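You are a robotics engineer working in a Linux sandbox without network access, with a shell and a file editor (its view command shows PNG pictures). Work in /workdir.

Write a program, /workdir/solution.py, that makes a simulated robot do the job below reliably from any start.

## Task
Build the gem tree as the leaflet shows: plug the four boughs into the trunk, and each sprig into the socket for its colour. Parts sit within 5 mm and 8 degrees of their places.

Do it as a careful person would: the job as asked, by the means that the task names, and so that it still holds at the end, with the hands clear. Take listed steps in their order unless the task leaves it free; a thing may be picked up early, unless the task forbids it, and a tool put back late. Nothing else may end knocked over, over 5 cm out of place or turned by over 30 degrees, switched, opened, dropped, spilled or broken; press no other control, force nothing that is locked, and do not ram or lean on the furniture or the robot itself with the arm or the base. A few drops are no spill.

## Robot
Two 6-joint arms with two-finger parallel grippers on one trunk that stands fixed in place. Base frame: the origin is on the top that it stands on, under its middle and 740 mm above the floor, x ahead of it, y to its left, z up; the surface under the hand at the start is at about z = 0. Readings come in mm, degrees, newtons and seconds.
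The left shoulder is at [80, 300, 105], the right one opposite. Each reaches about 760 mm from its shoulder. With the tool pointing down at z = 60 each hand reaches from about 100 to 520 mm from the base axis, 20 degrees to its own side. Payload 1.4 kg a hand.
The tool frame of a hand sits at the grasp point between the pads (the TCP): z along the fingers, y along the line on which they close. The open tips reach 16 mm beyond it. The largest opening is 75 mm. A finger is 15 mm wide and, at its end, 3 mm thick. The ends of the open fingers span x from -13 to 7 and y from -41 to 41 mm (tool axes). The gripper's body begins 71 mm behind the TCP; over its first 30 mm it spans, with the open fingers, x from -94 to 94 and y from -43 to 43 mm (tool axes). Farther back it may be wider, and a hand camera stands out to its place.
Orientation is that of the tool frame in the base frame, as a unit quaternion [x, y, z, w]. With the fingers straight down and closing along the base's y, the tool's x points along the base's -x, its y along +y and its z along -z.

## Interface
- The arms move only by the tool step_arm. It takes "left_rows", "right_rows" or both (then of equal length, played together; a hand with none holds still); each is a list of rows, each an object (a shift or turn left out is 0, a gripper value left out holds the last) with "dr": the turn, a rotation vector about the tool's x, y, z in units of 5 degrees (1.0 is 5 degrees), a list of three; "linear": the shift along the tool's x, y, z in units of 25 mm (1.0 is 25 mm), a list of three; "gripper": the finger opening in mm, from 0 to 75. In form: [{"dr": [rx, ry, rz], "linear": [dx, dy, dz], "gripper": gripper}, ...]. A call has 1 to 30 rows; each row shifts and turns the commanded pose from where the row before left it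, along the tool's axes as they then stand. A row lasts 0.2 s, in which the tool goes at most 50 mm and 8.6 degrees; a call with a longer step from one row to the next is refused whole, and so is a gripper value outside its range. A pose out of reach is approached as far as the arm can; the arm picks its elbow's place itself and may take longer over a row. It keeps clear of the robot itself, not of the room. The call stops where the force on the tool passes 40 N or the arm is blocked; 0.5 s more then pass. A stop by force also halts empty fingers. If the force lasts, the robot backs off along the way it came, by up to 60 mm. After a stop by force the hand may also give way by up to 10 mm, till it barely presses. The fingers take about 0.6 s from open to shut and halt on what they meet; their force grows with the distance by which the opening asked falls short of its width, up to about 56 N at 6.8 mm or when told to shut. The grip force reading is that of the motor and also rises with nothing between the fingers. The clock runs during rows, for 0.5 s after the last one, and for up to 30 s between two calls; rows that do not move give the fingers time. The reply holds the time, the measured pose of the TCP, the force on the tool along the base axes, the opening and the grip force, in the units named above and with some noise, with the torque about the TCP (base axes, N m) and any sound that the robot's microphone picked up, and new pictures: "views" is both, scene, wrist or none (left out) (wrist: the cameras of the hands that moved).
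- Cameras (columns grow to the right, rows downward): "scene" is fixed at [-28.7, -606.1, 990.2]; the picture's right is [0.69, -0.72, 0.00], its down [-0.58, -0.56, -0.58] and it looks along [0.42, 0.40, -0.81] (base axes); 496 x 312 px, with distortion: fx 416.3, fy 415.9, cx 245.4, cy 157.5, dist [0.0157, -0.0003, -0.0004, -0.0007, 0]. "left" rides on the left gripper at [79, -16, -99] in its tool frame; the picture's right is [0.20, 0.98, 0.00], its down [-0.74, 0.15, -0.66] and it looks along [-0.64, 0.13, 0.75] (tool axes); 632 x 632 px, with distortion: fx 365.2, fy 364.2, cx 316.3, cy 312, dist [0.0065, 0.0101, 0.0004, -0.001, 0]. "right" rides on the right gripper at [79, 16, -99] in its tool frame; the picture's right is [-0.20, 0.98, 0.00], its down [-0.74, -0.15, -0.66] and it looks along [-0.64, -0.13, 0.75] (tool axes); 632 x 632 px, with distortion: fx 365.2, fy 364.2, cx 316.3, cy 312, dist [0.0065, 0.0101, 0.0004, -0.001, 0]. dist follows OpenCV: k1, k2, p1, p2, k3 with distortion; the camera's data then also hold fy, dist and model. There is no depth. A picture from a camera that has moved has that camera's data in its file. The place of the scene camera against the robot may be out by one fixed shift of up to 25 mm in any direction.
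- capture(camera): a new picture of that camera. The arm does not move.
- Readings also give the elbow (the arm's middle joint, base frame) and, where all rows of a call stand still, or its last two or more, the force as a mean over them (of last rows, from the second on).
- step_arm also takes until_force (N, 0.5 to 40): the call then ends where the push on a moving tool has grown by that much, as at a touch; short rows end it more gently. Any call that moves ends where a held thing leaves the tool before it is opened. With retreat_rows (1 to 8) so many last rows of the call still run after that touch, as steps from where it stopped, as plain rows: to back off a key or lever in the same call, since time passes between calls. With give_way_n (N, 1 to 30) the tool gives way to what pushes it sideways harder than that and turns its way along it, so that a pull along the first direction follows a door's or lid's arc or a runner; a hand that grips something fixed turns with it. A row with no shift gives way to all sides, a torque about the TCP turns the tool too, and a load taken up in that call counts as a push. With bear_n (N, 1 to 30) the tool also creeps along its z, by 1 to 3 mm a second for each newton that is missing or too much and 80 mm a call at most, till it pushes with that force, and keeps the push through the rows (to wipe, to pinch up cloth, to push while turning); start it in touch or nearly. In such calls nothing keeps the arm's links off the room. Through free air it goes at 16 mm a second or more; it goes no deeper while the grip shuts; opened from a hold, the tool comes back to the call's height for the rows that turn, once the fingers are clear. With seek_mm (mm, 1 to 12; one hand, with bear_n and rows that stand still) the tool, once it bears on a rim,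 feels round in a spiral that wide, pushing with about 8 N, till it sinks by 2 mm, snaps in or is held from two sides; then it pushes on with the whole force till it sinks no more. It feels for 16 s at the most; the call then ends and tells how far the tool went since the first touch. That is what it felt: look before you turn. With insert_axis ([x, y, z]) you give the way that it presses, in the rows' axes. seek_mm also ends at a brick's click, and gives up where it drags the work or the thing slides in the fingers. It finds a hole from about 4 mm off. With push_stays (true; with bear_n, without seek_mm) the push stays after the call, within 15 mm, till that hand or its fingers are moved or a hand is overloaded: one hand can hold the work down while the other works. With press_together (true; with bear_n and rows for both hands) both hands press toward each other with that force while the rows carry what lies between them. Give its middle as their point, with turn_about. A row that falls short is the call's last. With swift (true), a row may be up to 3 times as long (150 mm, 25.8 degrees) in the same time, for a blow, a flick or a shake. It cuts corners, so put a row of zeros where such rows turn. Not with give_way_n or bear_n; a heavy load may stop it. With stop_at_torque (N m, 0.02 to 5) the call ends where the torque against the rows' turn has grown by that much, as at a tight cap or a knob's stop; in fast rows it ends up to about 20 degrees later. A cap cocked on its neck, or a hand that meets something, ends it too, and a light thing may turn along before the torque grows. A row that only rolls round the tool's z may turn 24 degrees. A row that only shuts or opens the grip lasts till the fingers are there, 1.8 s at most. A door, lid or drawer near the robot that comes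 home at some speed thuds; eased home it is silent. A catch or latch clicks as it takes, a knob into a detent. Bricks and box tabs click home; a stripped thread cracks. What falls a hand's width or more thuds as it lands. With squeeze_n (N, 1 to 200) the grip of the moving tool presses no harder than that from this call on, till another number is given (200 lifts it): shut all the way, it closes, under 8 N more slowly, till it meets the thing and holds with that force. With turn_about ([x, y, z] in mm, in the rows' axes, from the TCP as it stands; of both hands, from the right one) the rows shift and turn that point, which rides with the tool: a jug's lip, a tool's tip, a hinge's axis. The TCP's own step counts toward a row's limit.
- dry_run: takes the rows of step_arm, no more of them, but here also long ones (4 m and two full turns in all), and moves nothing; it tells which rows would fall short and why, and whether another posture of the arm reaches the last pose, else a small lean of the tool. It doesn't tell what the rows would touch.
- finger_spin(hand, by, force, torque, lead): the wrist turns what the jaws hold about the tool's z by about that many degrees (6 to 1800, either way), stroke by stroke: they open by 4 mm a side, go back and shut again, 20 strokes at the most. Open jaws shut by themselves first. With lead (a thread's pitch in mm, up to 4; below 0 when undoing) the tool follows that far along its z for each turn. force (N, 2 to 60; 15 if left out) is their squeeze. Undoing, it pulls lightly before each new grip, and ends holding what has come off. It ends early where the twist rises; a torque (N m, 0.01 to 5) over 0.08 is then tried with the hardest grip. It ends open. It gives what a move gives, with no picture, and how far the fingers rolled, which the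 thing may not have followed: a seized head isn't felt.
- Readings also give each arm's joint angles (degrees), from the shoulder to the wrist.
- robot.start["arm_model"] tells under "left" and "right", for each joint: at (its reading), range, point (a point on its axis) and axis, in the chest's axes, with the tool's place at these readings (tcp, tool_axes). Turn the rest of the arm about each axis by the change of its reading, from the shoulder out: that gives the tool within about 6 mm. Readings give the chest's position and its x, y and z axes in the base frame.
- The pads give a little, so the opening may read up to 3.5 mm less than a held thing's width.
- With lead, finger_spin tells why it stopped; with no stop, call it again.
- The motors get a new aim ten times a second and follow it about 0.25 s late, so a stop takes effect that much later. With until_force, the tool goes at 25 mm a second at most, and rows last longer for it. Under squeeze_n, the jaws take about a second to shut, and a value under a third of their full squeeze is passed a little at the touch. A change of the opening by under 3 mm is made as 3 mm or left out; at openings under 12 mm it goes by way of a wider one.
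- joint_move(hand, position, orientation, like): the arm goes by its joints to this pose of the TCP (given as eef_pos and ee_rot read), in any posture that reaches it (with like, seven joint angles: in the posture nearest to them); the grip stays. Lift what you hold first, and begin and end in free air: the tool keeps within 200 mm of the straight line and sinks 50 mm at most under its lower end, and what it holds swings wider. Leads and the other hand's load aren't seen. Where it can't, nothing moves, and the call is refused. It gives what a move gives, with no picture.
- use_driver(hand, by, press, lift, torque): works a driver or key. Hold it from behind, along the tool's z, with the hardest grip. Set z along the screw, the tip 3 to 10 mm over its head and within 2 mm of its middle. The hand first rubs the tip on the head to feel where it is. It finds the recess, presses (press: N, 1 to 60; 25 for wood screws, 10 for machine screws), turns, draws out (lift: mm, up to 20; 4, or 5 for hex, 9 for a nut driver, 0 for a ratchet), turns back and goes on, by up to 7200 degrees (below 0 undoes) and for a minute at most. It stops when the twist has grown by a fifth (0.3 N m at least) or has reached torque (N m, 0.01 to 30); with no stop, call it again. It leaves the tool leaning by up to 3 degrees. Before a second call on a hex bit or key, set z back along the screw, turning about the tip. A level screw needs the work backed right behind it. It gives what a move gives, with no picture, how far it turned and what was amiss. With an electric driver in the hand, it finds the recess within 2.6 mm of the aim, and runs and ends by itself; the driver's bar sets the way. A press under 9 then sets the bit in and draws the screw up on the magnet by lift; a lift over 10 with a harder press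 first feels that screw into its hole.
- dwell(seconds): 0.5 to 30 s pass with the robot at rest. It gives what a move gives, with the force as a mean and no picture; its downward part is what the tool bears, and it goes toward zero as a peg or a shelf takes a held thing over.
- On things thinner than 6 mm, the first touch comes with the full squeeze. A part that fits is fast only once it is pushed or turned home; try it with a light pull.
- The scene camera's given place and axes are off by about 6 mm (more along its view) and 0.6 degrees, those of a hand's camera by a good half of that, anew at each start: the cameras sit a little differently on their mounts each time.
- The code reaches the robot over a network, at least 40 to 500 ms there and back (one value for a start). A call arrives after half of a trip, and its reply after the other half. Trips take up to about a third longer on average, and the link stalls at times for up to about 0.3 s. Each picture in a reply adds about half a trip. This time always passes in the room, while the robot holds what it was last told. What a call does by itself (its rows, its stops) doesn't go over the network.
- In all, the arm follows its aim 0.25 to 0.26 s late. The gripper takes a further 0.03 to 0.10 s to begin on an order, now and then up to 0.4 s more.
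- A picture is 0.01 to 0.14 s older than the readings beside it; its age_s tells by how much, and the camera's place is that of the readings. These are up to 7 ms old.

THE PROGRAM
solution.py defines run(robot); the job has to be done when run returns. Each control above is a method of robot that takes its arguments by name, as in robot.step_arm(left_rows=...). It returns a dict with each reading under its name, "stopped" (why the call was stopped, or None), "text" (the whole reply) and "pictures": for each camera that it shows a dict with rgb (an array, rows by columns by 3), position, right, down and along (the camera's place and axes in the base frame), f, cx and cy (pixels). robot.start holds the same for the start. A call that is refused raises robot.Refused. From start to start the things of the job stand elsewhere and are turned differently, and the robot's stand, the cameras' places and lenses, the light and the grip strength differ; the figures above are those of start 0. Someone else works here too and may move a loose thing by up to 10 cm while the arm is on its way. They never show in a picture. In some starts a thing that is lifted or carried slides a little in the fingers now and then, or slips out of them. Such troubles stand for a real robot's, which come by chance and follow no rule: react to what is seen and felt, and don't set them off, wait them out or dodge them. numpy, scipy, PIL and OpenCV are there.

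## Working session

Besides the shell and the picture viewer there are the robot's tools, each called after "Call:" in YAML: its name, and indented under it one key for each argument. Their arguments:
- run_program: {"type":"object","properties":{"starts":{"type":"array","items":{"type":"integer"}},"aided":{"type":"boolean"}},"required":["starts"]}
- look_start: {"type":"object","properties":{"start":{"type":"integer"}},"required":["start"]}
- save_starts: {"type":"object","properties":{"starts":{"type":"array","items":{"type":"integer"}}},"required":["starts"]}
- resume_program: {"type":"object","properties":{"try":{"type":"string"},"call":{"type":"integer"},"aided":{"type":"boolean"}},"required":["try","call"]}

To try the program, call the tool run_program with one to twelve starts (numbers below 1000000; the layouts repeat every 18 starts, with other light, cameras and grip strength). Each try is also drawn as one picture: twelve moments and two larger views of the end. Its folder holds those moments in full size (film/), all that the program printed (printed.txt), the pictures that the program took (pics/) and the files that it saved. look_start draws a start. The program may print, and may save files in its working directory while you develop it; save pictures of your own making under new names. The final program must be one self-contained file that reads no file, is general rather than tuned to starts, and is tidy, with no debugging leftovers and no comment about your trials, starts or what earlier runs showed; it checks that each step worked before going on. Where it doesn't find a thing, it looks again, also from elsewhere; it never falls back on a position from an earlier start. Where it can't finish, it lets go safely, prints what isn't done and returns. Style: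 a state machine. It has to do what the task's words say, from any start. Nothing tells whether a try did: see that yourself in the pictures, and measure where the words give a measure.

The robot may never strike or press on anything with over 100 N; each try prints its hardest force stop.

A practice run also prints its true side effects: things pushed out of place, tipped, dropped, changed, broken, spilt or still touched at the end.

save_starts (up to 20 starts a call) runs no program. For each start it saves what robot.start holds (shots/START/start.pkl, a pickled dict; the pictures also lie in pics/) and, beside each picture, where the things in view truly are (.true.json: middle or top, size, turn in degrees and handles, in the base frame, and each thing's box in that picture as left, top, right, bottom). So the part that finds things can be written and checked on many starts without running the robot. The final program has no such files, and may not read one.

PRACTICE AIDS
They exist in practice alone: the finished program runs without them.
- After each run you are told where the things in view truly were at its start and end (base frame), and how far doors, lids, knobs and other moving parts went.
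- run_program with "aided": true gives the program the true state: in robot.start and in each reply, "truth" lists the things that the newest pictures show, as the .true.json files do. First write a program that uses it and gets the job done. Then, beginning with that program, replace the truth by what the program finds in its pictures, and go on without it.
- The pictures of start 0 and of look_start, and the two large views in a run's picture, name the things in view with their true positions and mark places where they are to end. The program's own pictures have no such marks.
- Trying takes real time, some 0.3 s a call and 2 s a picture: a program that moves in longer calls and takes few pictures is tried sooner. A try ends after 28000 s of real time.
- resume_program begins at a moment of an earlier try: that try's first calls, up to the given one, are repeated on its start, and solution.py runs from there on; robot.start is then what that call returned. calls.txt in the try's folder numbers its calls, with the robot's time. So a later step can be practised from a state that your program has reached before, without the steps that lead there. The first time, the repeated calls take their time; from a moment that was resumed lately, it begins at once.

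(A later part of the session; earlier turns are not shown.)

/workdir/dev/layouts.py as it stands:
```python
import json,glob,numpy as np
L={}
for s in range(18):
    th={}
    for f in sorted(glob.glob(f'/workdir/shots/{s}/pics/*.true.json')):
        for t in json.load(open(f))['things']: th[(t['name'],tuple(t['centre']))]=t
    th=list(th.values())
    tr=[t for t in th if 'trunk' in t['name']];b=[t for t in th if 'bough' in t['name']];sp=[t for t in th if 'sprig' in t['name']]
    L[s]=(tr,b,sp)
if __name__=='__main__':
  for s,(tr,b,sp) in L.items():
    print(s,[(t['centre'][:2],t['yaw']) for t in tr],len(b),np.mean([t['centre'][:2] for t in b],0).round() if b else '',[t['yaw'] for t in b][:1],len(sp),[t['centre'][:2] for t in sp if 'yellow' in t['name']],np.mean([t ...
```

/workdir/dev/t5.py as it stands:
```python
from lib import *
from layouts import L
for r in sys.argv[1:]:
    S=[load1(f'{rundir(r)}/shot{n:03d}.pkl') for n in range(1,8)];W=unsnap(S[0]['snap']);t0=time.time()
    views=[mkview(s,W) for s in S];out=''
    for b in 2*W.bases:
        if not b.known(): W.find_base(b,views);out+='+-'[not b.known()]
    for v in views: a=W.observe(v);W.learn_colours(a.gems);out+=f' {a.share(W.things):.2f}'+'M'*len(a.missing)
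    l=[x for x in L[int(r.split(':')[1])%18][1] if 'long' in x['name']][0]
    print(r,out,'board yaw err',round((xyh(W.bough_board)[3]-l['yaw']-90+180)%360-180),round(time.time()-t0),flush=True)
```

```bash
cd /workdir; sed -n 1,330p src/g_job.py
```

```text
# ---------------------------------------------------------------- the job

def leaflet_steps(world):
    """The seats of each step of the leaflet, in its order."""
    steps = [[Seat(world.trunk, turn(Z, side) @ shift(*top) @ turn(Z, heading), kind) for side in (0, 180)]
             for kind, top, heading in zip(("long", "short"), TRUNK_SOCKETS, (0, 90))]
    for kind, beside, at_tip in (("long", GREEN, PURPLE), ("short", ORANGE, RED)):
        boughs, cups = [bough for bough in world.boughs if bough.kind == kind], shift(*bough_cups(kind).T)
        steps.append([Seat(bough, cup, beside) for bough in boughs for cup in cups[:2]])
        steps.append([Seat(bough, cups[2], at_tip) for bough in boughs])
    return steps + [[Seat(world.trunk, shift(*TRUNK_TOP), YELLOW)]]


def heading(pose):
    return np.degrees(np.arctan2(pose[Y, X] - pose[X, Y], pose[X, X] + pose[Y, Y]))


def difference(a, b):
    """How far two poses are apart, a degree counting as a millimetre."""
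    return norm(to_vector(inv(a) @ b))


class Job:
    """The state machine.  Each state is a method that returns the next one."""

    PANS = [{"right": (-35, 0, 35, 70), "left": (70, 35, 0)},
            {"right": (-60, -18, 18, 52, 85), "left": (85, 52, 18, -18)}]
    SEAT_TRIES = 20
    SEARCHES = 6
    SETBACKS = 100
    DEAR = 17
    HOPELESS = 1000.0

    def __init__(self, robot):
        self.world = World()
        self.arms = [Arm(robot, hand) for hand in self.world.hands.values()]
        self.arm, self.helper = self.arms
        self.steps = leaflet_steps(self.world)
        self.seats = sum(self.steps, [])
        self.part = self.target = self.seat = self.grip = self.way = None
        self.watching, self.lean = False, np.eye(4)
        self.parked, self.stuck, self.strayed = set(), set(), []
        self.setbacks = self.tries = self.surveys = 0

    def run(self):
        state = self.raise_hands
        while state and self.setbacks < self.SETBACKS + self.SEAT_TRIES:
            try:
                state = state()
            except Setback as setback:
                print(f"{state.__name__}: {setback}")
                self.setbacks += 1
                state = self.resume if state == self.recover else self.recover
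        if self.holding():
            with suppress(Setback):
                self.let_go()
        self.report()

    def report(self):
        left = [GEMS.get(seat.sort, seat.sort) + (" sprig" if seat.sort in GEMS else " bough")
                for seat in self.seats if not seat.part]
        print("Not done: " + ", ".join(left) if left else "The gem tree is built.")

    # -------- moving

    def holding(self):
        return self.part is not None and self.part.parent is self.arm.hand

    def hold(self):
        """The tool's pose in the frame of the part that it holds."""
        return inv(self.part.pose()) @ self.arm.hand.pose()

    def in_fingers(self):
        return abs(self.arm.opening - self.way.width) < 5

    def lose_part(self):
        self.part.forget()
        self.arm.weight = 0

    def load(self, arm):
        return carry_beads(inv(self.hold()), self.part.beads) if arm is self.arm and self.holding() else NO_LOAD

    def room(self):
        return Room(self.world, self.arm.hand)

    def travel(self, arm, goal):
        corners = Room(self.world, arm.hand).route(goal, max(arm.opening, arm.grip), self.load(arm))
        if corners is None:
            raise Setback(f"no free way for the {arm.name} arm")
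        self.parked.discard(arm)
        arm.follow(corners)

    def rise(self, height):
        self.arm.follow(self.room().raised(self.arm.hand.joints(), np.linspace(0, height, 5)[1:]), 7, touching=True)

    def let_go(self):
        self.arm.set_grip(self.way.approach)
        self.lose_part()
        self.rise(self.way.peg + STAND_OFF)

    def park(self, arm):
        self.watching = False
        if arm not in self.parked:
            self.travel(arm, PARKED)
            self.parked.add(arm)

    def use(self, hand):
        """Makes a hand the working one and gets the other out of its way."""
        if hand is not self.arm.hand:
            self.arm, self.helper = self.helper, self.arm
        self.park(self.helper)

    # -------- looking

    def look(self, arm, doubts=None):
        seen = self.world.observe(arm.picture(), doubts)
        self.strayed += [base for base in self.world.bases if base in seen.missing]
        if self.strayed:
            raise Setback(f"the {self.strayed[0].name} isn't where it was")
        self.world.learn_colours(seen.gems)
        return seen

    def look_at(self, points, distance, earlier, doubts=None):
        """Looks at some points with the hand that can do so best, and notes from where."""
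        offers = [plan_look(Room(self.world, arm.hand), points, arm.opening, distance, earlier) + (arm.hand,)
                  for arm in self.arms]
        cost, joints, hand = min(offers, key=lambda offer: offer[0] + (offer[2] is not self.arm.hand))
        if np.isinf(cost):
            raise Setback("no place to look from")
        self.use(hand)
        self.travel(self.arm, joints)
        earlier.append(hand.camera.pose()[:3, 3])
        return self.look(self.arm, doubts)

    def look_round(self, points, distance, count):
        earlier = []
        return [self.look_at(points, distance, earlier) for _ in range(count)]

    def sweep(self, lookout, pans):
        """Pictures from both cameras, panned over the table."""
        views, self.watching = [], False
        if self.world.clutter:
            for arm in self.helper, self.arm:
                self.travel(arm, lookout)
        for arm in self.arms:
            for pan in pans[arm.name]:
                arm.follow([lookout + [pan, 0, 0, 0, 0, 0]])
                views.append(arm.picture())
            arm.follow([lookout])
        return views

    def back_to_now(self):
        """Matching older pictures leaves the hands as they were then."""
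        for arm in self.arms:
            arm.take(arm.reply)

    def slide_doubt(self):
        """How far the held part may slide: mostly down, and round the grip."""
        sigmas = np.array([1.5, 1.5, 6, 6, 6, 4]) * min(1 + self.tries / 2, 3)
        return {self.part: [(sigmas, shift(*self.arm.hand.pose()[:3, 3]))]}

    def check_part(self):
        """Looks at the part that is to be taken."""
        part = self.part
        if part in self.look(self.arm, {part: [(World.RISEN if part.plugged else World.FALLEN,)]}).missing:
            self.lose_part()
            raise Setback(f"the {part.name} isn't there")

    def rock_holder(self):
        """A bough has play in its socket, and rocks when one of its cups is pressed or loaded."""
        if self.seat.holder in self.world.boughs:
            self.seat.holder.loosen([0.05, 0.05, 0, 1.5, 0.5, 0.5], self.seat.holder.pose() @ shift(z=-SQUARE_PEG[1] / 2))

    def watch_load(self):
        """Looks at the held part and its seat, with both hands if the other one is watching."""
        arm, part = self.arm, self.part
        part.loosen([0.15, 0.15, 0.6, 0.4, 0.4, 0.3], shift(*arm.hand.pose()[:3, 3]))
        self.rock_holder()
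        seen = self.look(arm, self.slide_doubt())
        if part in seen.missing or not self.in_fingers():
            raise Setback(f"the {part.name} isn't in the fingers as it was")
        return self.look(self.helper, self.slide_doubt()) if self.watching else seen

    def post_helper(self, seated, lifts):
        """Has the free hand watch the seat from the side, clear of the working hand at these lifts over a pose."""
        arm, helper = self.arm, self.helper
        room = Room(self.world, helper.hand)
        for joints in self.room().raised(arm.hand.joints_for(seated), np.array(lifts)):
            room.reserve(arm.hand, joints, self.load(arm))
        eye = (seated @ CAMERA[arm.name])[:3, 3]
        cost, joints = plan_look(room, carry(self.seat.pose(), MOUTH), helper.opening, 200, [eye])
        if cost < 14:
            self.travel(helper, joints)
            self.watching = True
            self.look(helper, self.slide_doubt())

    # -------- the held part against its seat

    def peg_end(self):
        return np.array([0, 0, self.part.shape[0].points[:, Z].min()])

    def tip(self):
        """The end of the peg in the seat's frame."""
        return carry(self.seat.offset(self.part), [self.peg_end()])[0]

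    def tip_doubt(self):
        """How unsure the peg's place over the seat is."""
        moves = self.part.point_moves(self.peg_end(), self.seat.holder)[:2]
        return np.sqrt(np.trace(moves @ self.world.belief.cov @ moves.T))

    def goal(self, height):
        """The tool's pose that has the part this high over its seat."""
        spin = heading(self.seat.offset(self.part)) if self.part.kind == "sprig" else 0
        return self.seat.pose() @ shift(z=height) @ turn(Z, spin) @ self.lean @ self.hold()

    def doubt_distance(self, sigma):
        """Allows for the held part being nearer to the hand's camera, or farther."""
        along_ray = np.eye(4)
        along_ray[:3, :3] = np.linalg.svd([(self.part.pose() - self.arm.hand.camera.pose())[:3, 3]])[2].T
        self.part.loosen([sigma, 0, 0, 0, 0, 0], along_ray)

    def note_touch(self):
        """The peg stands at the mouth.  Its height tells what one camera can't: how far away it is."""
        height = self.tip()[Z]
        self.doubt_distance(2 * abs(height - np.clip(height, -2, 0)))
        self.world.belief.measure(self.part.point_moves(self.peg_end(), self.seat.holder)[Z], -0.7 - height, 1)

    def placing(self):
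        """The best pose of the tool, as it holds the part, with the part in its seat; None if there is none.
        The peg's play allows for a slight lean, which is noted."""
        if not self.seat.holder.known():
            return None
        hand, leans = self.arm.hand, shift(*self.peg_end()) @ LEANS @ shift(*-self.peg_end())
        poses, costs = place_costs(self.room(), self.part, self.way, self.seat.pose(), leans @ self.hold(), -4)
        costs += np.nan_to_num(norm(hand.joints_for(poses) - hand.joints(), axis=-1)) / 150
        costs[1:] += 6
        best = np.unravel_index(costs.argmin(), costs.shape)
        self.lean = leans[best[0]]
        return poses[best] if np.isfinite(costs[best]) else None

    # -------- planning

    def plans(self, parts, seats):
        return [plan for arm in self.arms for plan in plan_picks(self.world, arm.hand, parts, seats)]

    def spare_holes(self):
        """The holes in which the part could wait, each with the cost of taking it on from there to its target."""
        world, part = self.world, self.part
        if part.kind == "sprig":
            holes = [Seat(world.sprig_board, shift(*hole, BOARD_TOP[1])) for hole in SPRIG_HOLES]
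        else:
            holes = [Seat(world.bough_board, shift(*hole, BOARD_TOP[0]) @ turn(Z, angle))
                     for hole in BOUGH_HOLES for angle in range(0, 360, 90)]
        room = Room(world, self.arm.hand, part)
        holes = [hole for hole in holes if hole.holder.known() and room.gap_round(part, hole) > 5]
        was, belief = (part.parent, part.anchor, part.plugged, part.home), world.belief.save()
        for hole in holes:
            world.plug(part, hole)
            hole.onward = min([plan.cost for plan in self.plans([part], [self.target])] + [self.HOPELESS])
        part.parent, part.anchor, part.plugged, part.home = was
        world.belief.restore(belief)
        return holes

    def spare_places(self):
        """Free places on the table; from those where the part lies on its side it is best taken on."""
        room = Room(self.world, self.arm.hand, self.part)
        places = [Seat(self.world.table, shift(z=2) @ pose) for pose in self.part.strewn([150, -600], [500, 450], 3000)]
        places = sorted(places, key=lambda place: -min(room.gap_round(self.part, place), 60))[:600]
        for place in places:
            place.onward = ((angle_between(place.pose()[:3, Z], [0, 0, 1]) - 65) / 10) ** 2
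        return places

    def first_open_step(self):
        """The seats of the first step that can go on, and the parts for them.  A stray part comes first."""
        world, placed = self.world, [seat.part for seat in self.seats]
        for step in self.steps:
            seats = [seat for seat in step if not seat.part and seat.failures < self.SEAT_TRIES
                     and (seat.holder is world.trunk or seat.holder in placed)]
            parts = [part for part in world.parts if part.sort == step[0].sort and part.known()
                     and part not in placed and part not in self.stuck]
            strays = [part for part in parts if not part.plugged or part.home.sort]
            if seats and parts:
                return seats, strays[:1] or parts
        return [], []

    # -------- states

    def raise_hands(self):
        for arm in self.arms:
            start = arm.hand.pose()
            rising = [shift(z=lift) @ start @ turn(Y, -lean) for lift, lean in ((25, 3), (75, 15), (120, 26))]
            arm.follow([*arm.hand.joints_for(np.array(rising)), LOOKOUT])
        return self.survey

    def survey(self):
        """Looks over the table till the trunk and both boards are found, and maps what else stands there."""
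        world, views = self.world, []
        for lookout, pans in zip((HIGH_LOOKOUT if world.clutter else LOOKOUT, HIGH_LOOKOUT), self.PANS):
            views += self.sweep(lookout, pans)
            while self.strayed:
                self.strayed.pop().forget()
            for base in 2 * world.bases:
                if not base.known():
                    world.find_base(base, views)
            self.back_to_now()
            if all(base.known() for base in world.bases):
                break
        for view in views:
            world.learn_colours(world.observe(view).gems)
        world.clutter = map_clutter(world, views)
        self.back_to_now()
        for base in world.bases:
            if not base.known() and (base is world.trunk or len(world.family(base)) > 1) and self.surveys < self.SEARCHES:
                self.strayed.append(base)
                self.surveys += 1
                raise Setback(f"the {base.name} isn't to be seen")
        return self.bring if self.holding() else self.study_trunk

    def study_trunk(self):
        if self.world.trunk.known():
            self.look_round(np.array([seat.pose()[:3, 3] for seat in self.seats if seat.holder is self.world.trunk]), 210, 2)
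        return self.choose

    def choose(self):
        """Takes the first step that is open, shares out its parts, and begins with the hardest of them."""
        world = self.world
        if self.setbacks >= self.SETBACKS or not world.trunk.known():
            return self.finish
```

```bash
cd /workdir; sed -n 330,600p src/g_job.py; cat dev/log.py dev/slip1.py dev/few.py
```

```text
            return self.finish
        for part in world.parts:
            if not part.parent and len(part.searched) < self.SEARCHES:
                self.part, self.way = part, HANDLING[part.kind]
                return self.search
        seats, parts = self.first_open_step()
        if not seats:
            return self.inspect
        costs, plans = np.full((len(seats), len(parts)), self.HOPELESS), {}
        for plan in self.plans(parts, seats):
            pair, cost = (seats.index(plan.seat), parts.index(plan.part)), plan.cost + 0.7 * (plan.hand is not self.arm.hand)
            if cost < costs[pair]:
                costs[pair], plans[pair] = cost, plan
        pairs = list(zip(*linear_sum_assignment(costs)))
        pair = max([pair for pair in pairs if costs[pair] < self.DEAR] or pairs, key=costs.__getitem__)
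        self.target, self.part, self.way = seats[pair[0]], parts[pair[1]], HANDLING[parts[0].kind]
        offers = [(costs[pair], plans.get(pair))]
        if costs[pair] > self.DEAR:
            offers += [(plan.cost + plan.seat.onward, plan) for plan in self.plans([self.part], self.spare_holes())]
        plan = min(offers, key=lambda offer: offer[0])[1]
        if plan is None and not self.part.plugged:
            plan = min((plan for arm in self.arms for plan in plan_salvage(world, arm.hand, self.part, self.target)),
                       key=lambda plan: plan.cost)
        if plan is None or np.isinf(plan.cost):
            self.stuck.add(self.part)
            raise Setback(f"no way to plug in a {self.part.name} for now")
        self.seat, self.way, self.grip = plan.seat, plan.way, plan.grip
        self.use(plan.hand)
        return self.reach

    def reach(self):
        """Hovers over the part and makes sure of it."""
        arm, part, planned = self.arm, self.part, self.part.pose()
        arm.grip = self.way.approach
        self.travel(arm, self.room().overlook(planned @ self.grip, 55, arm.grip, NO_LOAD, carry(planned, MOUTH[2:])))
        self.check_part()
        if difference(planned, part.pose()) > 15 or part.sort != self.target.sort:
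            raise Setback(f"the {part.name} isn't as it seemed from afar")
        return self.grasp

    def grasp(self):
        arm, part, way, hovered = self.arm, self.part, self.way, self.part.pose()
        back = np.eye(3)[Z] if part.plugged else -(hovered @ self.grip)[:3, Z]
        arm.slide(shift(*back * (way.peg + STAND_OFF)) @ hovered @ self.grip)
        arm.slide(shift(*back * 4) @ hovered @ self.grip, 8)
        self.check_part()
        if difference(hovered, part.pose()) > 8 or norm(arm.miss(part.pose() @ self.grip)) > 12:
            raise Setback(f"the fingers aren't at the {part.name}")
        arm.settle(part.pose() @ self.grip)
        arm.set_grip(0, LIGHT_SQUEEZE)
        if not self.in_fingers():
            raise Setback(f"the fingers didn't take the {part.name}")
        return self.lift

    def lift(self):
        """Draws the part out with a light grip, makes sure that its holder stayed down, and grips it firmly."""
        arm, part, way = self.arm, self.part, self.way
        holder, taken, start = part.parent, arm.hand.pose(), part.pose()
        part.attach(arm.hand)
        part.loosen(np.repeat([0.6, 1.5] if part.plugged else [1.5, 5], 3), taken)
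        part.plugged, self.tries = False, 0
        arm.weight, arm.weight_at = way.weight, carry(inv(self.hold()), [part.middle()])[0]
        clear = shift(z=way.peg + STAND_OFF) @ taken
        arm.slide(clear, 6, touching=True)
        seen = self.world.observe(arm.picture(), self.slide_doubt())
        if seen.due([holder]) > 10 and seen.share([holder]) < 0.4 and arm.miss(clear)[Z] > 3:
            arm.weight = 0
            arm.slide(taken, 6, touching=True)
            self.world.plug(part, part.home)
            raise Setback(f"the {part.name} jams in the {holder.name}")
        short = way.peg + STAND_OFF - (part.pose() - start)[Z, 3]
        if short > 3:
            self.rise(short + 3)
        arm.set_grip(0, way.firm)
        part.loosen([0.3, 0.3, 0.3, 1, 1, 1], arm.hand.pose())
        if not self.in_fingers():
            raise Setback(f"the {part.name} slipped out")
        return self.bring

    def bring(self):
        """Carries the part high over its seat and makes sure that the seat is where it was."""
        arm, seat = self.arm, self.seat
        self.park(self.helper)
        seated, before = self.placing(), seat.pose()
        if seated is None:
            return self.put_back
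        if seat.holder is self.world.table:
            return self.lay_down
        group = self.world.family(next(base for base in self.world.bases if seat.holder.rides_on(base)))
        top = max(carry_beads(thing.pose(), thing.beads)[:, 2:].sum(1).max(initial=0) for thing in group)
        lift = max(top + 15 - before[Z, 3], 30) + self.way.peg
        self.travel(arm, self.room().overlook(seated, lift, arm.opening, self.load(arm), carry(before, MOUTH)))
        if self.watch_load().due(group) < 30:
            self.post_helper(seated, [0, 30, 60])
        if difference(before, seat.pose()) > 12:
            raise Setback(f"the {seat.holder.name} has moved")
        return self.hover

    def hover(self):
        """Comes down to a little above the seat; gets the other hand to watch if one camera isn't enough."""
        arm, seated, before = self.arm, self.placing(), self.seat.pose()
        if seated is None:
            raise Setback(f"the {self.part.name} can't be plugged in as it is held")
        joints = arm.hand.joints_for(shift(z=self.way.peg + STAND_OFF + np.arange(15, -1, -3)) @ seated)
        self.travel(arm, joints[np.argmax(arm.hand.joint_room(joints) > 0.5)])
        self.watch_load()
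        if difference(before, self.seat.pose()) > 12:
            raise Setback(f"the {self.seat.holder.name} has moved")
        if not self.watching and (self.tip_doubt() > 0.88 or self.tries):
            self.post_helper(seated, [0, 20, 45])
        return self.align

    def align(self):
        """Brings the peg's tip just over the mouth, by sight."""
        arm, over = self.arm, self.way.peg + 3.5
        for attempt in range(6):
            tip = carry(inv(self.hold()), [self.peg_end()])[0]
            arm.settle(self.goal(over), tip, 0.9)
            self.watch_load()
            apart = difference(arm.hand.pose(), self.goal(over))
            if apart > 15:
                break
            if norm(self.tip()[:2]) < 1 + 0.15 * attempt and apart < 3.5:
                return self.enter
        raise Setback(f"the {self.part.name} can't be lined up")

    def enter(self):
        """Lowers the peg into the mouth, and feels round if it catches there."""
        arm, inside = self.arm, self.way.peg - 8
        arm.slide(self.goal(inside), 4, touching=True)
        self.watch_load()
        height = self.tip()[Z]
        if height < -4.5:
            return self.push_home
        if norm(self.tip()[:2]) < (2 if self.seat.sort else 4):
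            arm.stir(carry(inv(self.hold()), [self.peg_end()])[0])
            arm.slide(self.goal(inside - 2), 4, touching=True)
            if self.tip()[Z] < height - 2.5:
                return self.push_home
        self.note_touch()
        raise Setback(f"the {self.part.name} stands on the rim")

    def push_home(self):
        arm, part = self.arm, self.part
        arm.slide(self.goal(3), 5, touching=True)
        for beyond in (3, 6):
            if arm.miss(self.goal(-beyond))[Z] < -14:
                break
            arm.slide(self.goal(-beyond), 5, touching=True)
            part.loosen([0.4, 0.4, 1, 1, 1, 1])
            self.watch_load()
            if norm(self.seat.offset(part)[:3, 3]) < 2.2:
                return self.release
        self.doubt_distance(4)
        raise Setback(f"the {part.name} didn't go home")

    def release(self):
        arm, part, seat = self.arm, self.part, self.seat
        seated = arm.hand.pose()
        arm.set_grip(self.way.release)
        self.world.plug(part, seat)
        seat.part, arm.weight = part, 0
        if seat is self.target:
            self.stuck.clear()
            for hand in self.world.hands.values():
                hand.mishaps.clear()
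        arm.slide(shift(z=self.way.peg + STAND_OFF) @ seated, 8, touching=True)
        arm.follow([self.room().raised(arm.hand.joints(), 25)])
        self.rock_holder()
        seen = self.look(arm, {part: [(World.RISEN,)]})
        if part in seen.missing or seat.offset(part)[Z, 3] > 3.5:
            seat.part = None
            if part in seen.missing:
                self.lose_part()
            raise Setback(f"the {part.name} isn't seated")
        return self.choose

    def put_back(self):
        """Picks a hole for the held part, or else a place on the table, so that it can be taken anew."""
        room, hold = Room(self.world, self.arm.hand, self.part), self.hold()[None]
        for spares in [self.spare_holes] * (self.tries < 10) + [self.spare_places]:
            costs = {seat: place_costs(room, self.part, self.way, seat.pose(), hold)[1].min() + seat.onward for seat in spares()}
            if np.isfinite(min(costs.values(), default=np.inf)):
                self.seat = min(costs, key=costs.get)
                self.target.failures += 1
                return self.bring
        raise Setback(f"there is no place for the {self.part.name}")

    def lay_down(self):
        arm, resting = self.arm, self.placing()
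        self.travel(arm, self.room().raised(arm.hand.joints_for(resting), 25))
        arm.slide(resting, 5, touching=True)
        self.let_go()
        return self.choose

    def search(self):
        """Looks for a lost part: in the hole or seat that it was over, round about, and then all over the table."""
        world, part, guess = self.world, self.part, self.part.pose()
        part.searched.append(guess[:2, 3])
        for seat in part.home, self.seat:
            free = seat.holder in world.things and seat.holder.known() and seat.part in (None, part)
            if free and norm(seat.offset(part)[:2, 3]) < 20:
                world.plug(part, seat)
                part.loosen([0.5, 0.5, 4, 3, 3, 2])
                looks = self.look_round(carry(seat.pose(), MOUTH[2:]), 170, 2)
                if all(part not in seen.missing and seen.share([part]) > 0.6 for seen in looks):
                    if seat.sort == part.sort and seat.offset(part)[Z, 3] < 2.5:
                        seat.part = part
                    return self.choose
                part.forget(guess)
        middle = carry(guess, [part.middle()])[0] * [1, 1, 0]
        looks = self.look_round(lathe([(50, 30)], middle, 8), 220, 3)
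        world.find_part(part, [seen.view for seen in looks])
        if not part.known():
            self.back_to_now()
            world.guess_part(part, self.sweep(HIGH_LOOKOUT, self.PANS[len(part.searched) % 2]))
        self.back_to_now()
        return self.choose

    def inspect(self):
        """Looks the tree over from several sides; a sprig that is no longer in its seat is sought again."""
        looks = self.look_round(np.array([seat.pose()[:3, 3] for seat in self.seats]), 280, 3)
        for seat in self.seats:
            if sum(seat.part in seen.missing for seen in looks) > 1:
                self.part, self.seat, self.target, seat.part = seat.part, seat, seat, None
                self.lose_part()
                raise Setback(f"the {self.part.name} has left its seat")
        return self.finish

    def recover(self):
        """Backs off after a setback."""
        arm = self.arm
        self.tries += 1
        if self.target and not self.strayed:
            self.target.failures += 1
            arm.hand.mishaps.append(arm.hand.pose())
        if self.holding():
            arm.set_grip(0, self.way.firm)
            if not self.in_fingers():
                self.lose_part()
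        if self.holding():
            tip = self.tip()
            if tip[Z] < STAND_OFF and norm(tip[:2]) < 15:
                self.rise(STAND_OFF + 2 - tip[Z])
        elif self.part:
            arm.set_grip(max(self.way.release, arm.grip))
            if self.room().clearance(arm.hand.joints()[None], arm.opening)[0] < 10:
                self.rise(self.way.peg + STAND_OFF)
        return self.resume

    def resume(self):
        """Sees where to go on after a setback."""
        if self.strayed or not self.world.clutter:
            return self.survey
        if not self.holding():
            return self.survey if self.tries % 8 == 0 else self.choose
        if self.tries % 5 == 0 or self.setbacks == self.SETBACKS:
            return self.put_back
        return self.hover if norm(self.tip()) < 40 and self.seat.holder is not self.world.table else self.bring

    def finish(self):
        for arm in self.arm, self.helper:
            self.park(arm)


def run(robot):
    Job(robot).run()


import pickle,time
np.set_printoptions(precision=1,suppress=True,linewidth=200)
LOG=open('log.txt','w');T0=time.time();JOB=[]
def L(*a): print(*a,file=LOG,flush=True)
def _snap(W): return dict(belief=W.belief.save(),things=[(None if t.parent is None else 'table' if t.parent is W.table else t.parent.name if isinstance(t.parent,Hand) else W.things.index(t.parent),t.anchor,t.plugged,t.sort) for t in W.things],readings={n:h.reading for n,h in W.hands.items()},casts={n:list(h.eye.casts) for n,h in W.hands.items()})
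_init=Job.__init__
def _i(self,robot): _init(self,robot);JOB.append(self)
Job.__init__=_i
_pic=Arm.picture
def _p(self):
    v=_pic(self);_p.n=v.n=getattr(_p,'n',0)+1;j=JOB[0];p=dict(self.reply['pictures'][self.name]);p['rgb']=cv2.imencode('.png',np.ascontiguousarray(p['rgb']))[1]
    pickle.dump(dict(hand=self.name,pic=p,reading=self.hand.reading,t=self.reply['t'],snap=_snap(j.world),part=j.world.things.index(j.part) if j.part else None,truth=self.reply.get('truth')),open(f'shot{_p.n:03d}.pkl','wb'));return v
Arm.picture=_p
_obs=World.observe
def _o(self,view,doubts=None):
    j=JOB[0];st=[t.pose() if t.known() else None for t in self.things];a=_obs(self,view,doubts);p=j.part
    pickle.dump(dict(snap=_snap(self)),open(f'after{view.n:03d}.pkl','wb'))
    x=f'   pic {view.n}{view.hand.name[0]} all {a.share(self.things):.2f}/{a.due(self.things):.0f}'+''.join(f' MISSING {t.name}' for t in a.missing)
    x+=''.join(f' MOVED {t.name} {difference(s,t.pose()):.0f}' for t,s in zip(self.things,st) if s is not None and t.known() and t in self.bases+[p] and difference(s,t.pose())>4)
    if p and p.known():
        x+=f' part {a.share([p]):.2f}/{a.due([p]):.0f}'
        if j.holding() or j.seat.part is p:
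            o=j.seat.offset(p);x+=f' holder {a.share([j.seat.holder]):.2f}/{a.due([j.seat.holder]):.0f} tip {carry(o,[(0,0,-j.way.peg)])[0]} rot {to_vector(turn(Z,-heading(o)*(p.kind=="sprig"))@o)[3:]}'
            if j.holding() and j.grip is not None: x+=f' slid {to_vector(inv(j.grip)@j.hold())} doubt {j.tip_doubt():.2f}'
        elif j.grip is not None: x+=f' off {to_vector(inv(p.pose()@j.grip)@j.arm.hand.pose())}'
    L(x);return a
World.observe=_o
_sl=Arm.slide
def _s(self,goal,*a,**k):
    _sl(self,goal,*a,**k);L('     slide miss',self.miss(goal),'F',self.force)
Arm.slide=_s
_st=Arm.stir
def _str(self,*a,**k):
    t=JOB[0].tip();_st(self,*a,**k);L('     stir',t,'->',JOB[0].tip())
Arm.stir=_str
_send=Arm.send;MOVES=[]
def _sd(self,aims,*a,**k):
    j0=self.joints.copy()
    try: _send(self,aims,*a,**k)
    finally:
        MOVES.append(dict(hand=self.name,aims=np.array(aims),before=j0,after=self.joints.copy(),lag=self.lag.state.copy(),text=self.reply['text'] if self.reply['stopped'] or 'short' in self.reply['text'] else '',force=self.force,state=STATE[0],t=self.reply['t']));pickle.dump(MOVES,open('moves.pkl','wb'))
Arm.send=_sd;STATE=['']
def _wrap(f):
    def g(self):
        STATE[0]=f.__name__
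        L(f'{f.__name__} t={self.arm.reply["t"]:.0f} real={time.time()-T0:.0f} {self.arm.name} open {self.arm.opening}'+(f' {self.part.name} grip {self.grip[:3,3]} tilt {180-angle_between(self.grip[:3,2],np.eye(3)[2]):.0f} {"" if self.seat.sort else "SPARE"}' if f.__name__=='reach' else ''))
        if f.__name__=='choose': pickle.dump(self.world.clutter.distances.astype(np.float32),open('clutter.pkl','wb'))
        try: return f(self)
        except Setback as e: L('  SETBACK',e);raise
    g.__name__=f.__name__;return g
for _n in 'survey study_trunk choose reach grasp lift bring hover align enter push_home release recover resume finish search inspect put_back lay_down'.split():
    if hasattr(Job,_n): setattr(Job,_n,_wrap(getattr(Job,_n)))


_i2=Job.__init__
def _i3(self,robot):
    _i2(self,robot);self.rs=np.random.default_rng(int(abs(robot.start['left_eef_pos'][0])*10));self.n_carry=0
    self.slip_at=set([int(self.rs.integers(1,5))]*int(self.rs.random()<0.6)+list(self.rs.choice(np.arange(5,18),2,replace=False)));L('SLIPS AT',self.slip_at)
Job.__init__=_i3
_lf=Job.lift
def lift(self): self.n_carry+=1;return _lf(self)
Job.lift=lift
_tr=Job.travel
def _travel(self,arm,goal):
    if arm is self.arm and self.holding() and STATE[0]=='bring' and self.n_carry in self.slip_at:
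        self.slip_at.discard(self.n_carry)
        corners=np.vstack([arm.hand.joints(),Room(self.world,arm.hand).route(goal,max(arm.opening,arm.grip),self.load(arm))])
        path=np.vstack([np.linspace(a,b,2+int(abs(b-a).max()))[1:] for a,b in zip(corners,corners[1:])])
        k=int(len(path)*self.rs.uniform(0,0.5))
        if k>2: arm.follow(path[:k])
        L('  SETBACK DROP',self.part.name,self.part.pose()[:3,3],'pic',_p.n)
        arm.set_grip(self.way.approach+5)
        raise Setback('emulated slip')
    _tr(self,arm,goal)
Job.travel=_travel
Job.SETBACKS=30
Job.SETBACKS=20
```

```bash
cd /workdir; cat dev/lib.py dev/show.py dev/ed.py; grep -n "tip_doubt\|picture" dev/simplan.py dev/t5.py; cat dev/simall.sh; ls runs 2>/dev/null | tail -3; ls
```

```text
import glob,pickle,sys,time
for _f in sorted(glob.glob('/workdir/src/[a-z]_*.py')): exec(compile(open(_f).read(),_f,'exec'),globals())
np.set_printoptions(precision=2,suppress=True,linewidth=170)
def load1(f):
    s=pickle.load(open(f,'rb'))
    if s['pic']['rgb'].ndim<3: s['pic']['rgb']=cv2.imdecode(s['pic']['rgb'],1)
    return s
def load(d): return [load1(f) for f in sorted(glob.glob(d+'/shot*.pkl'))]
def rundir(r): return glob.glob(f'/workdir/runs/{int(str(r).split(":")[0]):03d}_start'+(str(r).split(":")[1] if ':' in str(r) else '*'))[0]
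def unsnap(sn):
    W=World();W.belief.restore(sn['belief'])
    for t,(p,a,pl,so) in zip(W.things,sn['things']):
        t.parent=None if p is None else W.table if p=='table' else W.hands[p] if isinstance(p,str) else W.things[p];t.anchor,t.plugged,t.sort=a,pl,so
        if so in GEMS: t.shape[-1].material=so
    for n,h in W.hands.items(): h.read(sn['readings'][n]);h.eye.casts=list(sn['casts'][n])
    return W
def moment(r,n,after=True):
    d=rundir(r);s=load1(f'{d}/shot{n:03d}.pkl');import os
    W=unsnap(pickle.load(open(f'{d}/after{n:03d}.pkl','rb'))['snap'] if after and os.path.exists(f'{d}/after{n:03d}.pkl') else s['snap'])
    if os.path.exists(d+'/clutter.pkl'): W.clutter=Field((-150,-1000,0),(900,800,380),12);W.clutter.distances=pickle.load(open(d+'/clutter.pkl','rb'))
    return W,mkview(s,W),(W.things[s['part']] if s['part'] is not None else None),s
def sheet(ims,cols,name='a'):
    H=max(i.shape[0] for i in ims);W=max(i.shape[1] for i in ims)
    ims=[cv2.copyMakeBorder(i,0,H-i.shape[0],0,W-i.shape[1],0) for i in ims]
    while len(ims)%cols: ims.append(ims[0]*0)
    cv2.imwrite(f'/workdir/v/{name}.png',np.vstack([np.hstack(ims[i:i+cols]) for i in range(0,len(ims),cols)]))
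def draw(sk,crop=None,size=800,label='',reach=0):
    x0,y0,w=crop or (0,0,632);k=size/w
    im=cv2.warpAffine(sk.view.rgb[:,:,::-1],np.array([[-k,0,size-1+k*x0],[0,-k,size-1+k*y0]]),(size,size),flags=cv2.INTER_CUBIC)
    col=[(255,255,0)]*len(sk.pixels)
    if reach and len(sk.pixels):
        r,f=sk.find_edges(reach);col=[(0,255,0) if a and abs(b)<1 else (0,255,255) if a else (255,0,255) for a,b in zip(f,r)]
    for p,c in zip(sk.pixels,col):
        q=size-1-k*(p-[x0,y0]);cv2.circle(im,(int(q[0]*8),int(q[1]*8)),7,c,-1,cv2.LINE_AA,3)
    cv2.putText(im,label,(5,18),0,.55,(0,255,255),1);return im
def mkview(s,W):
    v=View(s['pic'],W.hands[s['hand']].eye);v.hand=W.hands[s['hand']];v.reading=s['reading'];return v
def xyh(t): p=t.pose();return np.r_[p[:3,3],np.degrees(np.arctan2(p[1,0],p[0,0]))].round(1)
def plot(series,w=480,h=300,label=''):
    im=np.full((h,w,3),255,np.uint8);P=np.vstack([np.c_[x,y] for x,y in series]);lo,hi=P.min(0),P.max(0)+1e-9
    for (x,y),c in zip(series,[(200,0,0),(0,0,220),(0,150,0),(0,0,0)]*3):
        q=((np.c_[x,y]-lo)/(hi-lo)*[w-30,30-h]+[15,h-15]).astype(np.int32);cv2.polylines(im,[q],False,c,1,cv2.LINE_AA)
        for p in q: cv2.circle(im,tuple(int(v) for v in p),2,c,-1)
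    cv2.putText(im,f'{label} x {lo[0]:.1f}..{hi[0]:.1f} y {lo[1]:.2f}..{hi[1]:.2f}',(5,12),0,.45,(0,0,0));return im
from lib import *
r=sys.argv[1];ims=[];crop=None;size=500;after=True;raw=False
for a in sys.argv[2:]:
    if a=='z': crop=(200,130,260);continue
    if a=='f': crop=None;continue
    if a=='b': after=not after;continue
    if a=='raw': raw=not raw;continue
    if a[0]=='s': size=int(a[1:]);continue
    W,v,p,s=moment(r,int(a),after);sk=Matcher(v,W.things).draw()
    if raw: sk.pixels=sk.pixels[:0]
    ims.append(draw(sk,crop,size,a,4))
sheet(ims,min(len(ims),1600//size))
def edit(p,*pairs):
    p='/workdir/'+p;s=open(p).read()
    for a,b in pairs:
        if isinstance(a,tuple):
            i=s.index(a[0]);j=s.index(a[1],i) if a[1] else len(s);s=s[:i]+b+s[j:]
        else:
            assert s.count(a)==1,(p,a,s.count(a));s=s.replace(a,b)
    open(p,'w').write(s)
dev/simplan.py:28:Arm.picture=pic
dev/simplan.py:31:World.observe=obs;World.learn_colours=lambda *a:None;Job.tip_doubt=lambda s:0
cd /workdir/dev; export OMP_NUM_THREADS=1 OPENBLAS_NUM_THREADS=1; (timeout 570 python3 simplan.py 0 1 2 3 4 5 6 7 8 > /tmp/a.txt 2>&1 &  timeout 570 python3 simplan.py 9 10 11 12 13 14 15 16 17 > /tmp/b.txt 2>&1; wait); cat /tmp/a.txt /tmp/b.txt | cut -c1-330
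022_start91
022_start95
022_start97
__pycache__
build.sh
chk.py
dev
log.txt
mont.py
pics
runs
shots
solution.py
src
start0
v
```

```bash
cd /workdir; grep -n "robot_shape\|blinds\|alarms" src/*.py; cat dev/simplan.py
```

```text
from lib import *
from layouts import L
from col import COL
def place(W,s):
    tr,b,sp=L[s];Z6=np.zeros(6);t=tr[0]
    W.trunk.put(W.table,shift(*t['centre'][:2])@turn(Z,t['yaw']),Z6)
    l=[x for x in b if 'long' in x['name']][0];yaw=l['yaw']+90;R=turn(Z,yaw)[:2,:2]
    ls=np.array([x['centre'][:2] for x in b if 'long' in x['name']]);ss=np.array([x['centre'][:2] for x in b if 'short' in x['name']])
    c=ls.mean(0)+R@[40.9,0] if len(ls)==2 else ss.mean(0)-R@[40.9,0]
    W.bough_board.put(W.table,shift(*c)@turn(Z,yaw),Z6)
    y=[x for x in sp if 'yellow' in x['name']][0];W.sprig_board.put(W.table,shift(*y['centre'][:2])@turn(Z,y['yaw']+90),Z6)
    for p,ij in zip(W.sprigs,SPRIG_HOLES): p.sort=COL[tuple(np.rint(ij/60).astype(int))];p.name=GEMS[p.sort]+' sprig'
    F=Field((-150,-1000,0),(900,800,380),12);C=F.cells;x0=max(t['centre'][0]+105,y['centre'][0]+165)
    solid=(abs(C[...,1]-t['centre'][1]-130)<210)&(C[...,0]>x0)&(C[...,2]<np.minimum(60+1.8*(C[...,0]-x0),300))
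    solid|=(abs(C[...,1]-y['centre'][1]-220)<85)&(abs(C[...,0]-370)<100)&(C[...,2]<100)
    W.clutter=F.fill(solid)
def reply(name,q,o): return {f'{name}_joint angles':np.insert(q,2,0),f'{name}_eef_pos':tool_pose(name,q)[:3,3],f'{name}_opening':o,f'{name}_force':[0,0,0],'stopped':None}
class Rob:
    def __init__(s):
        s.start={'arm_model':{n:{'at':np.insert(LOOKOUT,2,0)} for n in SIDE}}
        for n in SIDE: s.start.update(reply(n,LOOKOUT,75))
J=[]
def send(self,aims,look=False,**o):
    self.aim=aims[-1];self.take(reply(self.name,aims[-1].copy(),self.grip or J[-1].way.width))
Arm.send=send;Arm.FRICTION=np.zeros(6);Arm.SOFTNESS=np.zeros(6);Arm.learn_lag=lambda *a:None
def pic(self):
    v=View.__new__(View);v.focal=np.array([365.,365]);v.centre=np.array([316.,316]);v.size=np.array([632,632]);v.hand,v.reading=self.hand,self.hand.reading;return v
Arm.picture=pic
def obs(self,view,doubts=None):
    m=Matcher(view,self.things);sk=m.draw();d=np.bincount(sk.owner,sk.weights,len(m.things));a=Agreement(zip(m.things,np.c_[d,d]));a.missing=[];a.gems={};a.view=view;return a
World.observe=obs;World.learn_colours=lambda *a:None;Job.tip_doubt=lambda s:0
OUT=[]
_pp=plan_picks
def plan_picks(*a,**k):
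    for p in _pp(*a,**k): PL.append(p);yield p
PL=[];import lib;lib.plan_picks=plan_picks
_r=Job.reach
def reach(self):
    c=[p.cost for p in PL if p.grip is self.grip][0];PL.clear();OUT.append(f' {self.arm.name[0]}{c:.0f}'+('T' if self.part.kind!='sprig' and self.grip[0,3]>70 else '')+('' if self.seat.sort else 'S'));return _r(self)
Job.reach=reach
_h=Job.post_helper
def ph(self,*p): _h(self,*p);OUT.append(f'({LC[0]:.0f})')
Job.post_helper=ph
_g=Job.goal;Job.goal=lambda s,h:_g(s,max(h,0))
_pl=plan_look;LC=[0]
def pl(*a): r=_pl(*a);LC[0]=r[0];return r
lib.plan_look=pl;lib.print=lambda *a:OUT.append(' {'+a[0][:60]+'}') if 'built' not in a[0] else 0
def sim(s):
    j=Job(Rob());J.append(j);place(j.world,s);j.strayed=[];j.raise_hands=j.study_trunk;j.SETBACKS=4;OUT.clear();t0=time.time();j.run();print(s,''.join(OUT),round(time.time()-t0),flush=True)
if __name__=='__main__':
    for s in sys.argv[1:]: sim(int(s))
```

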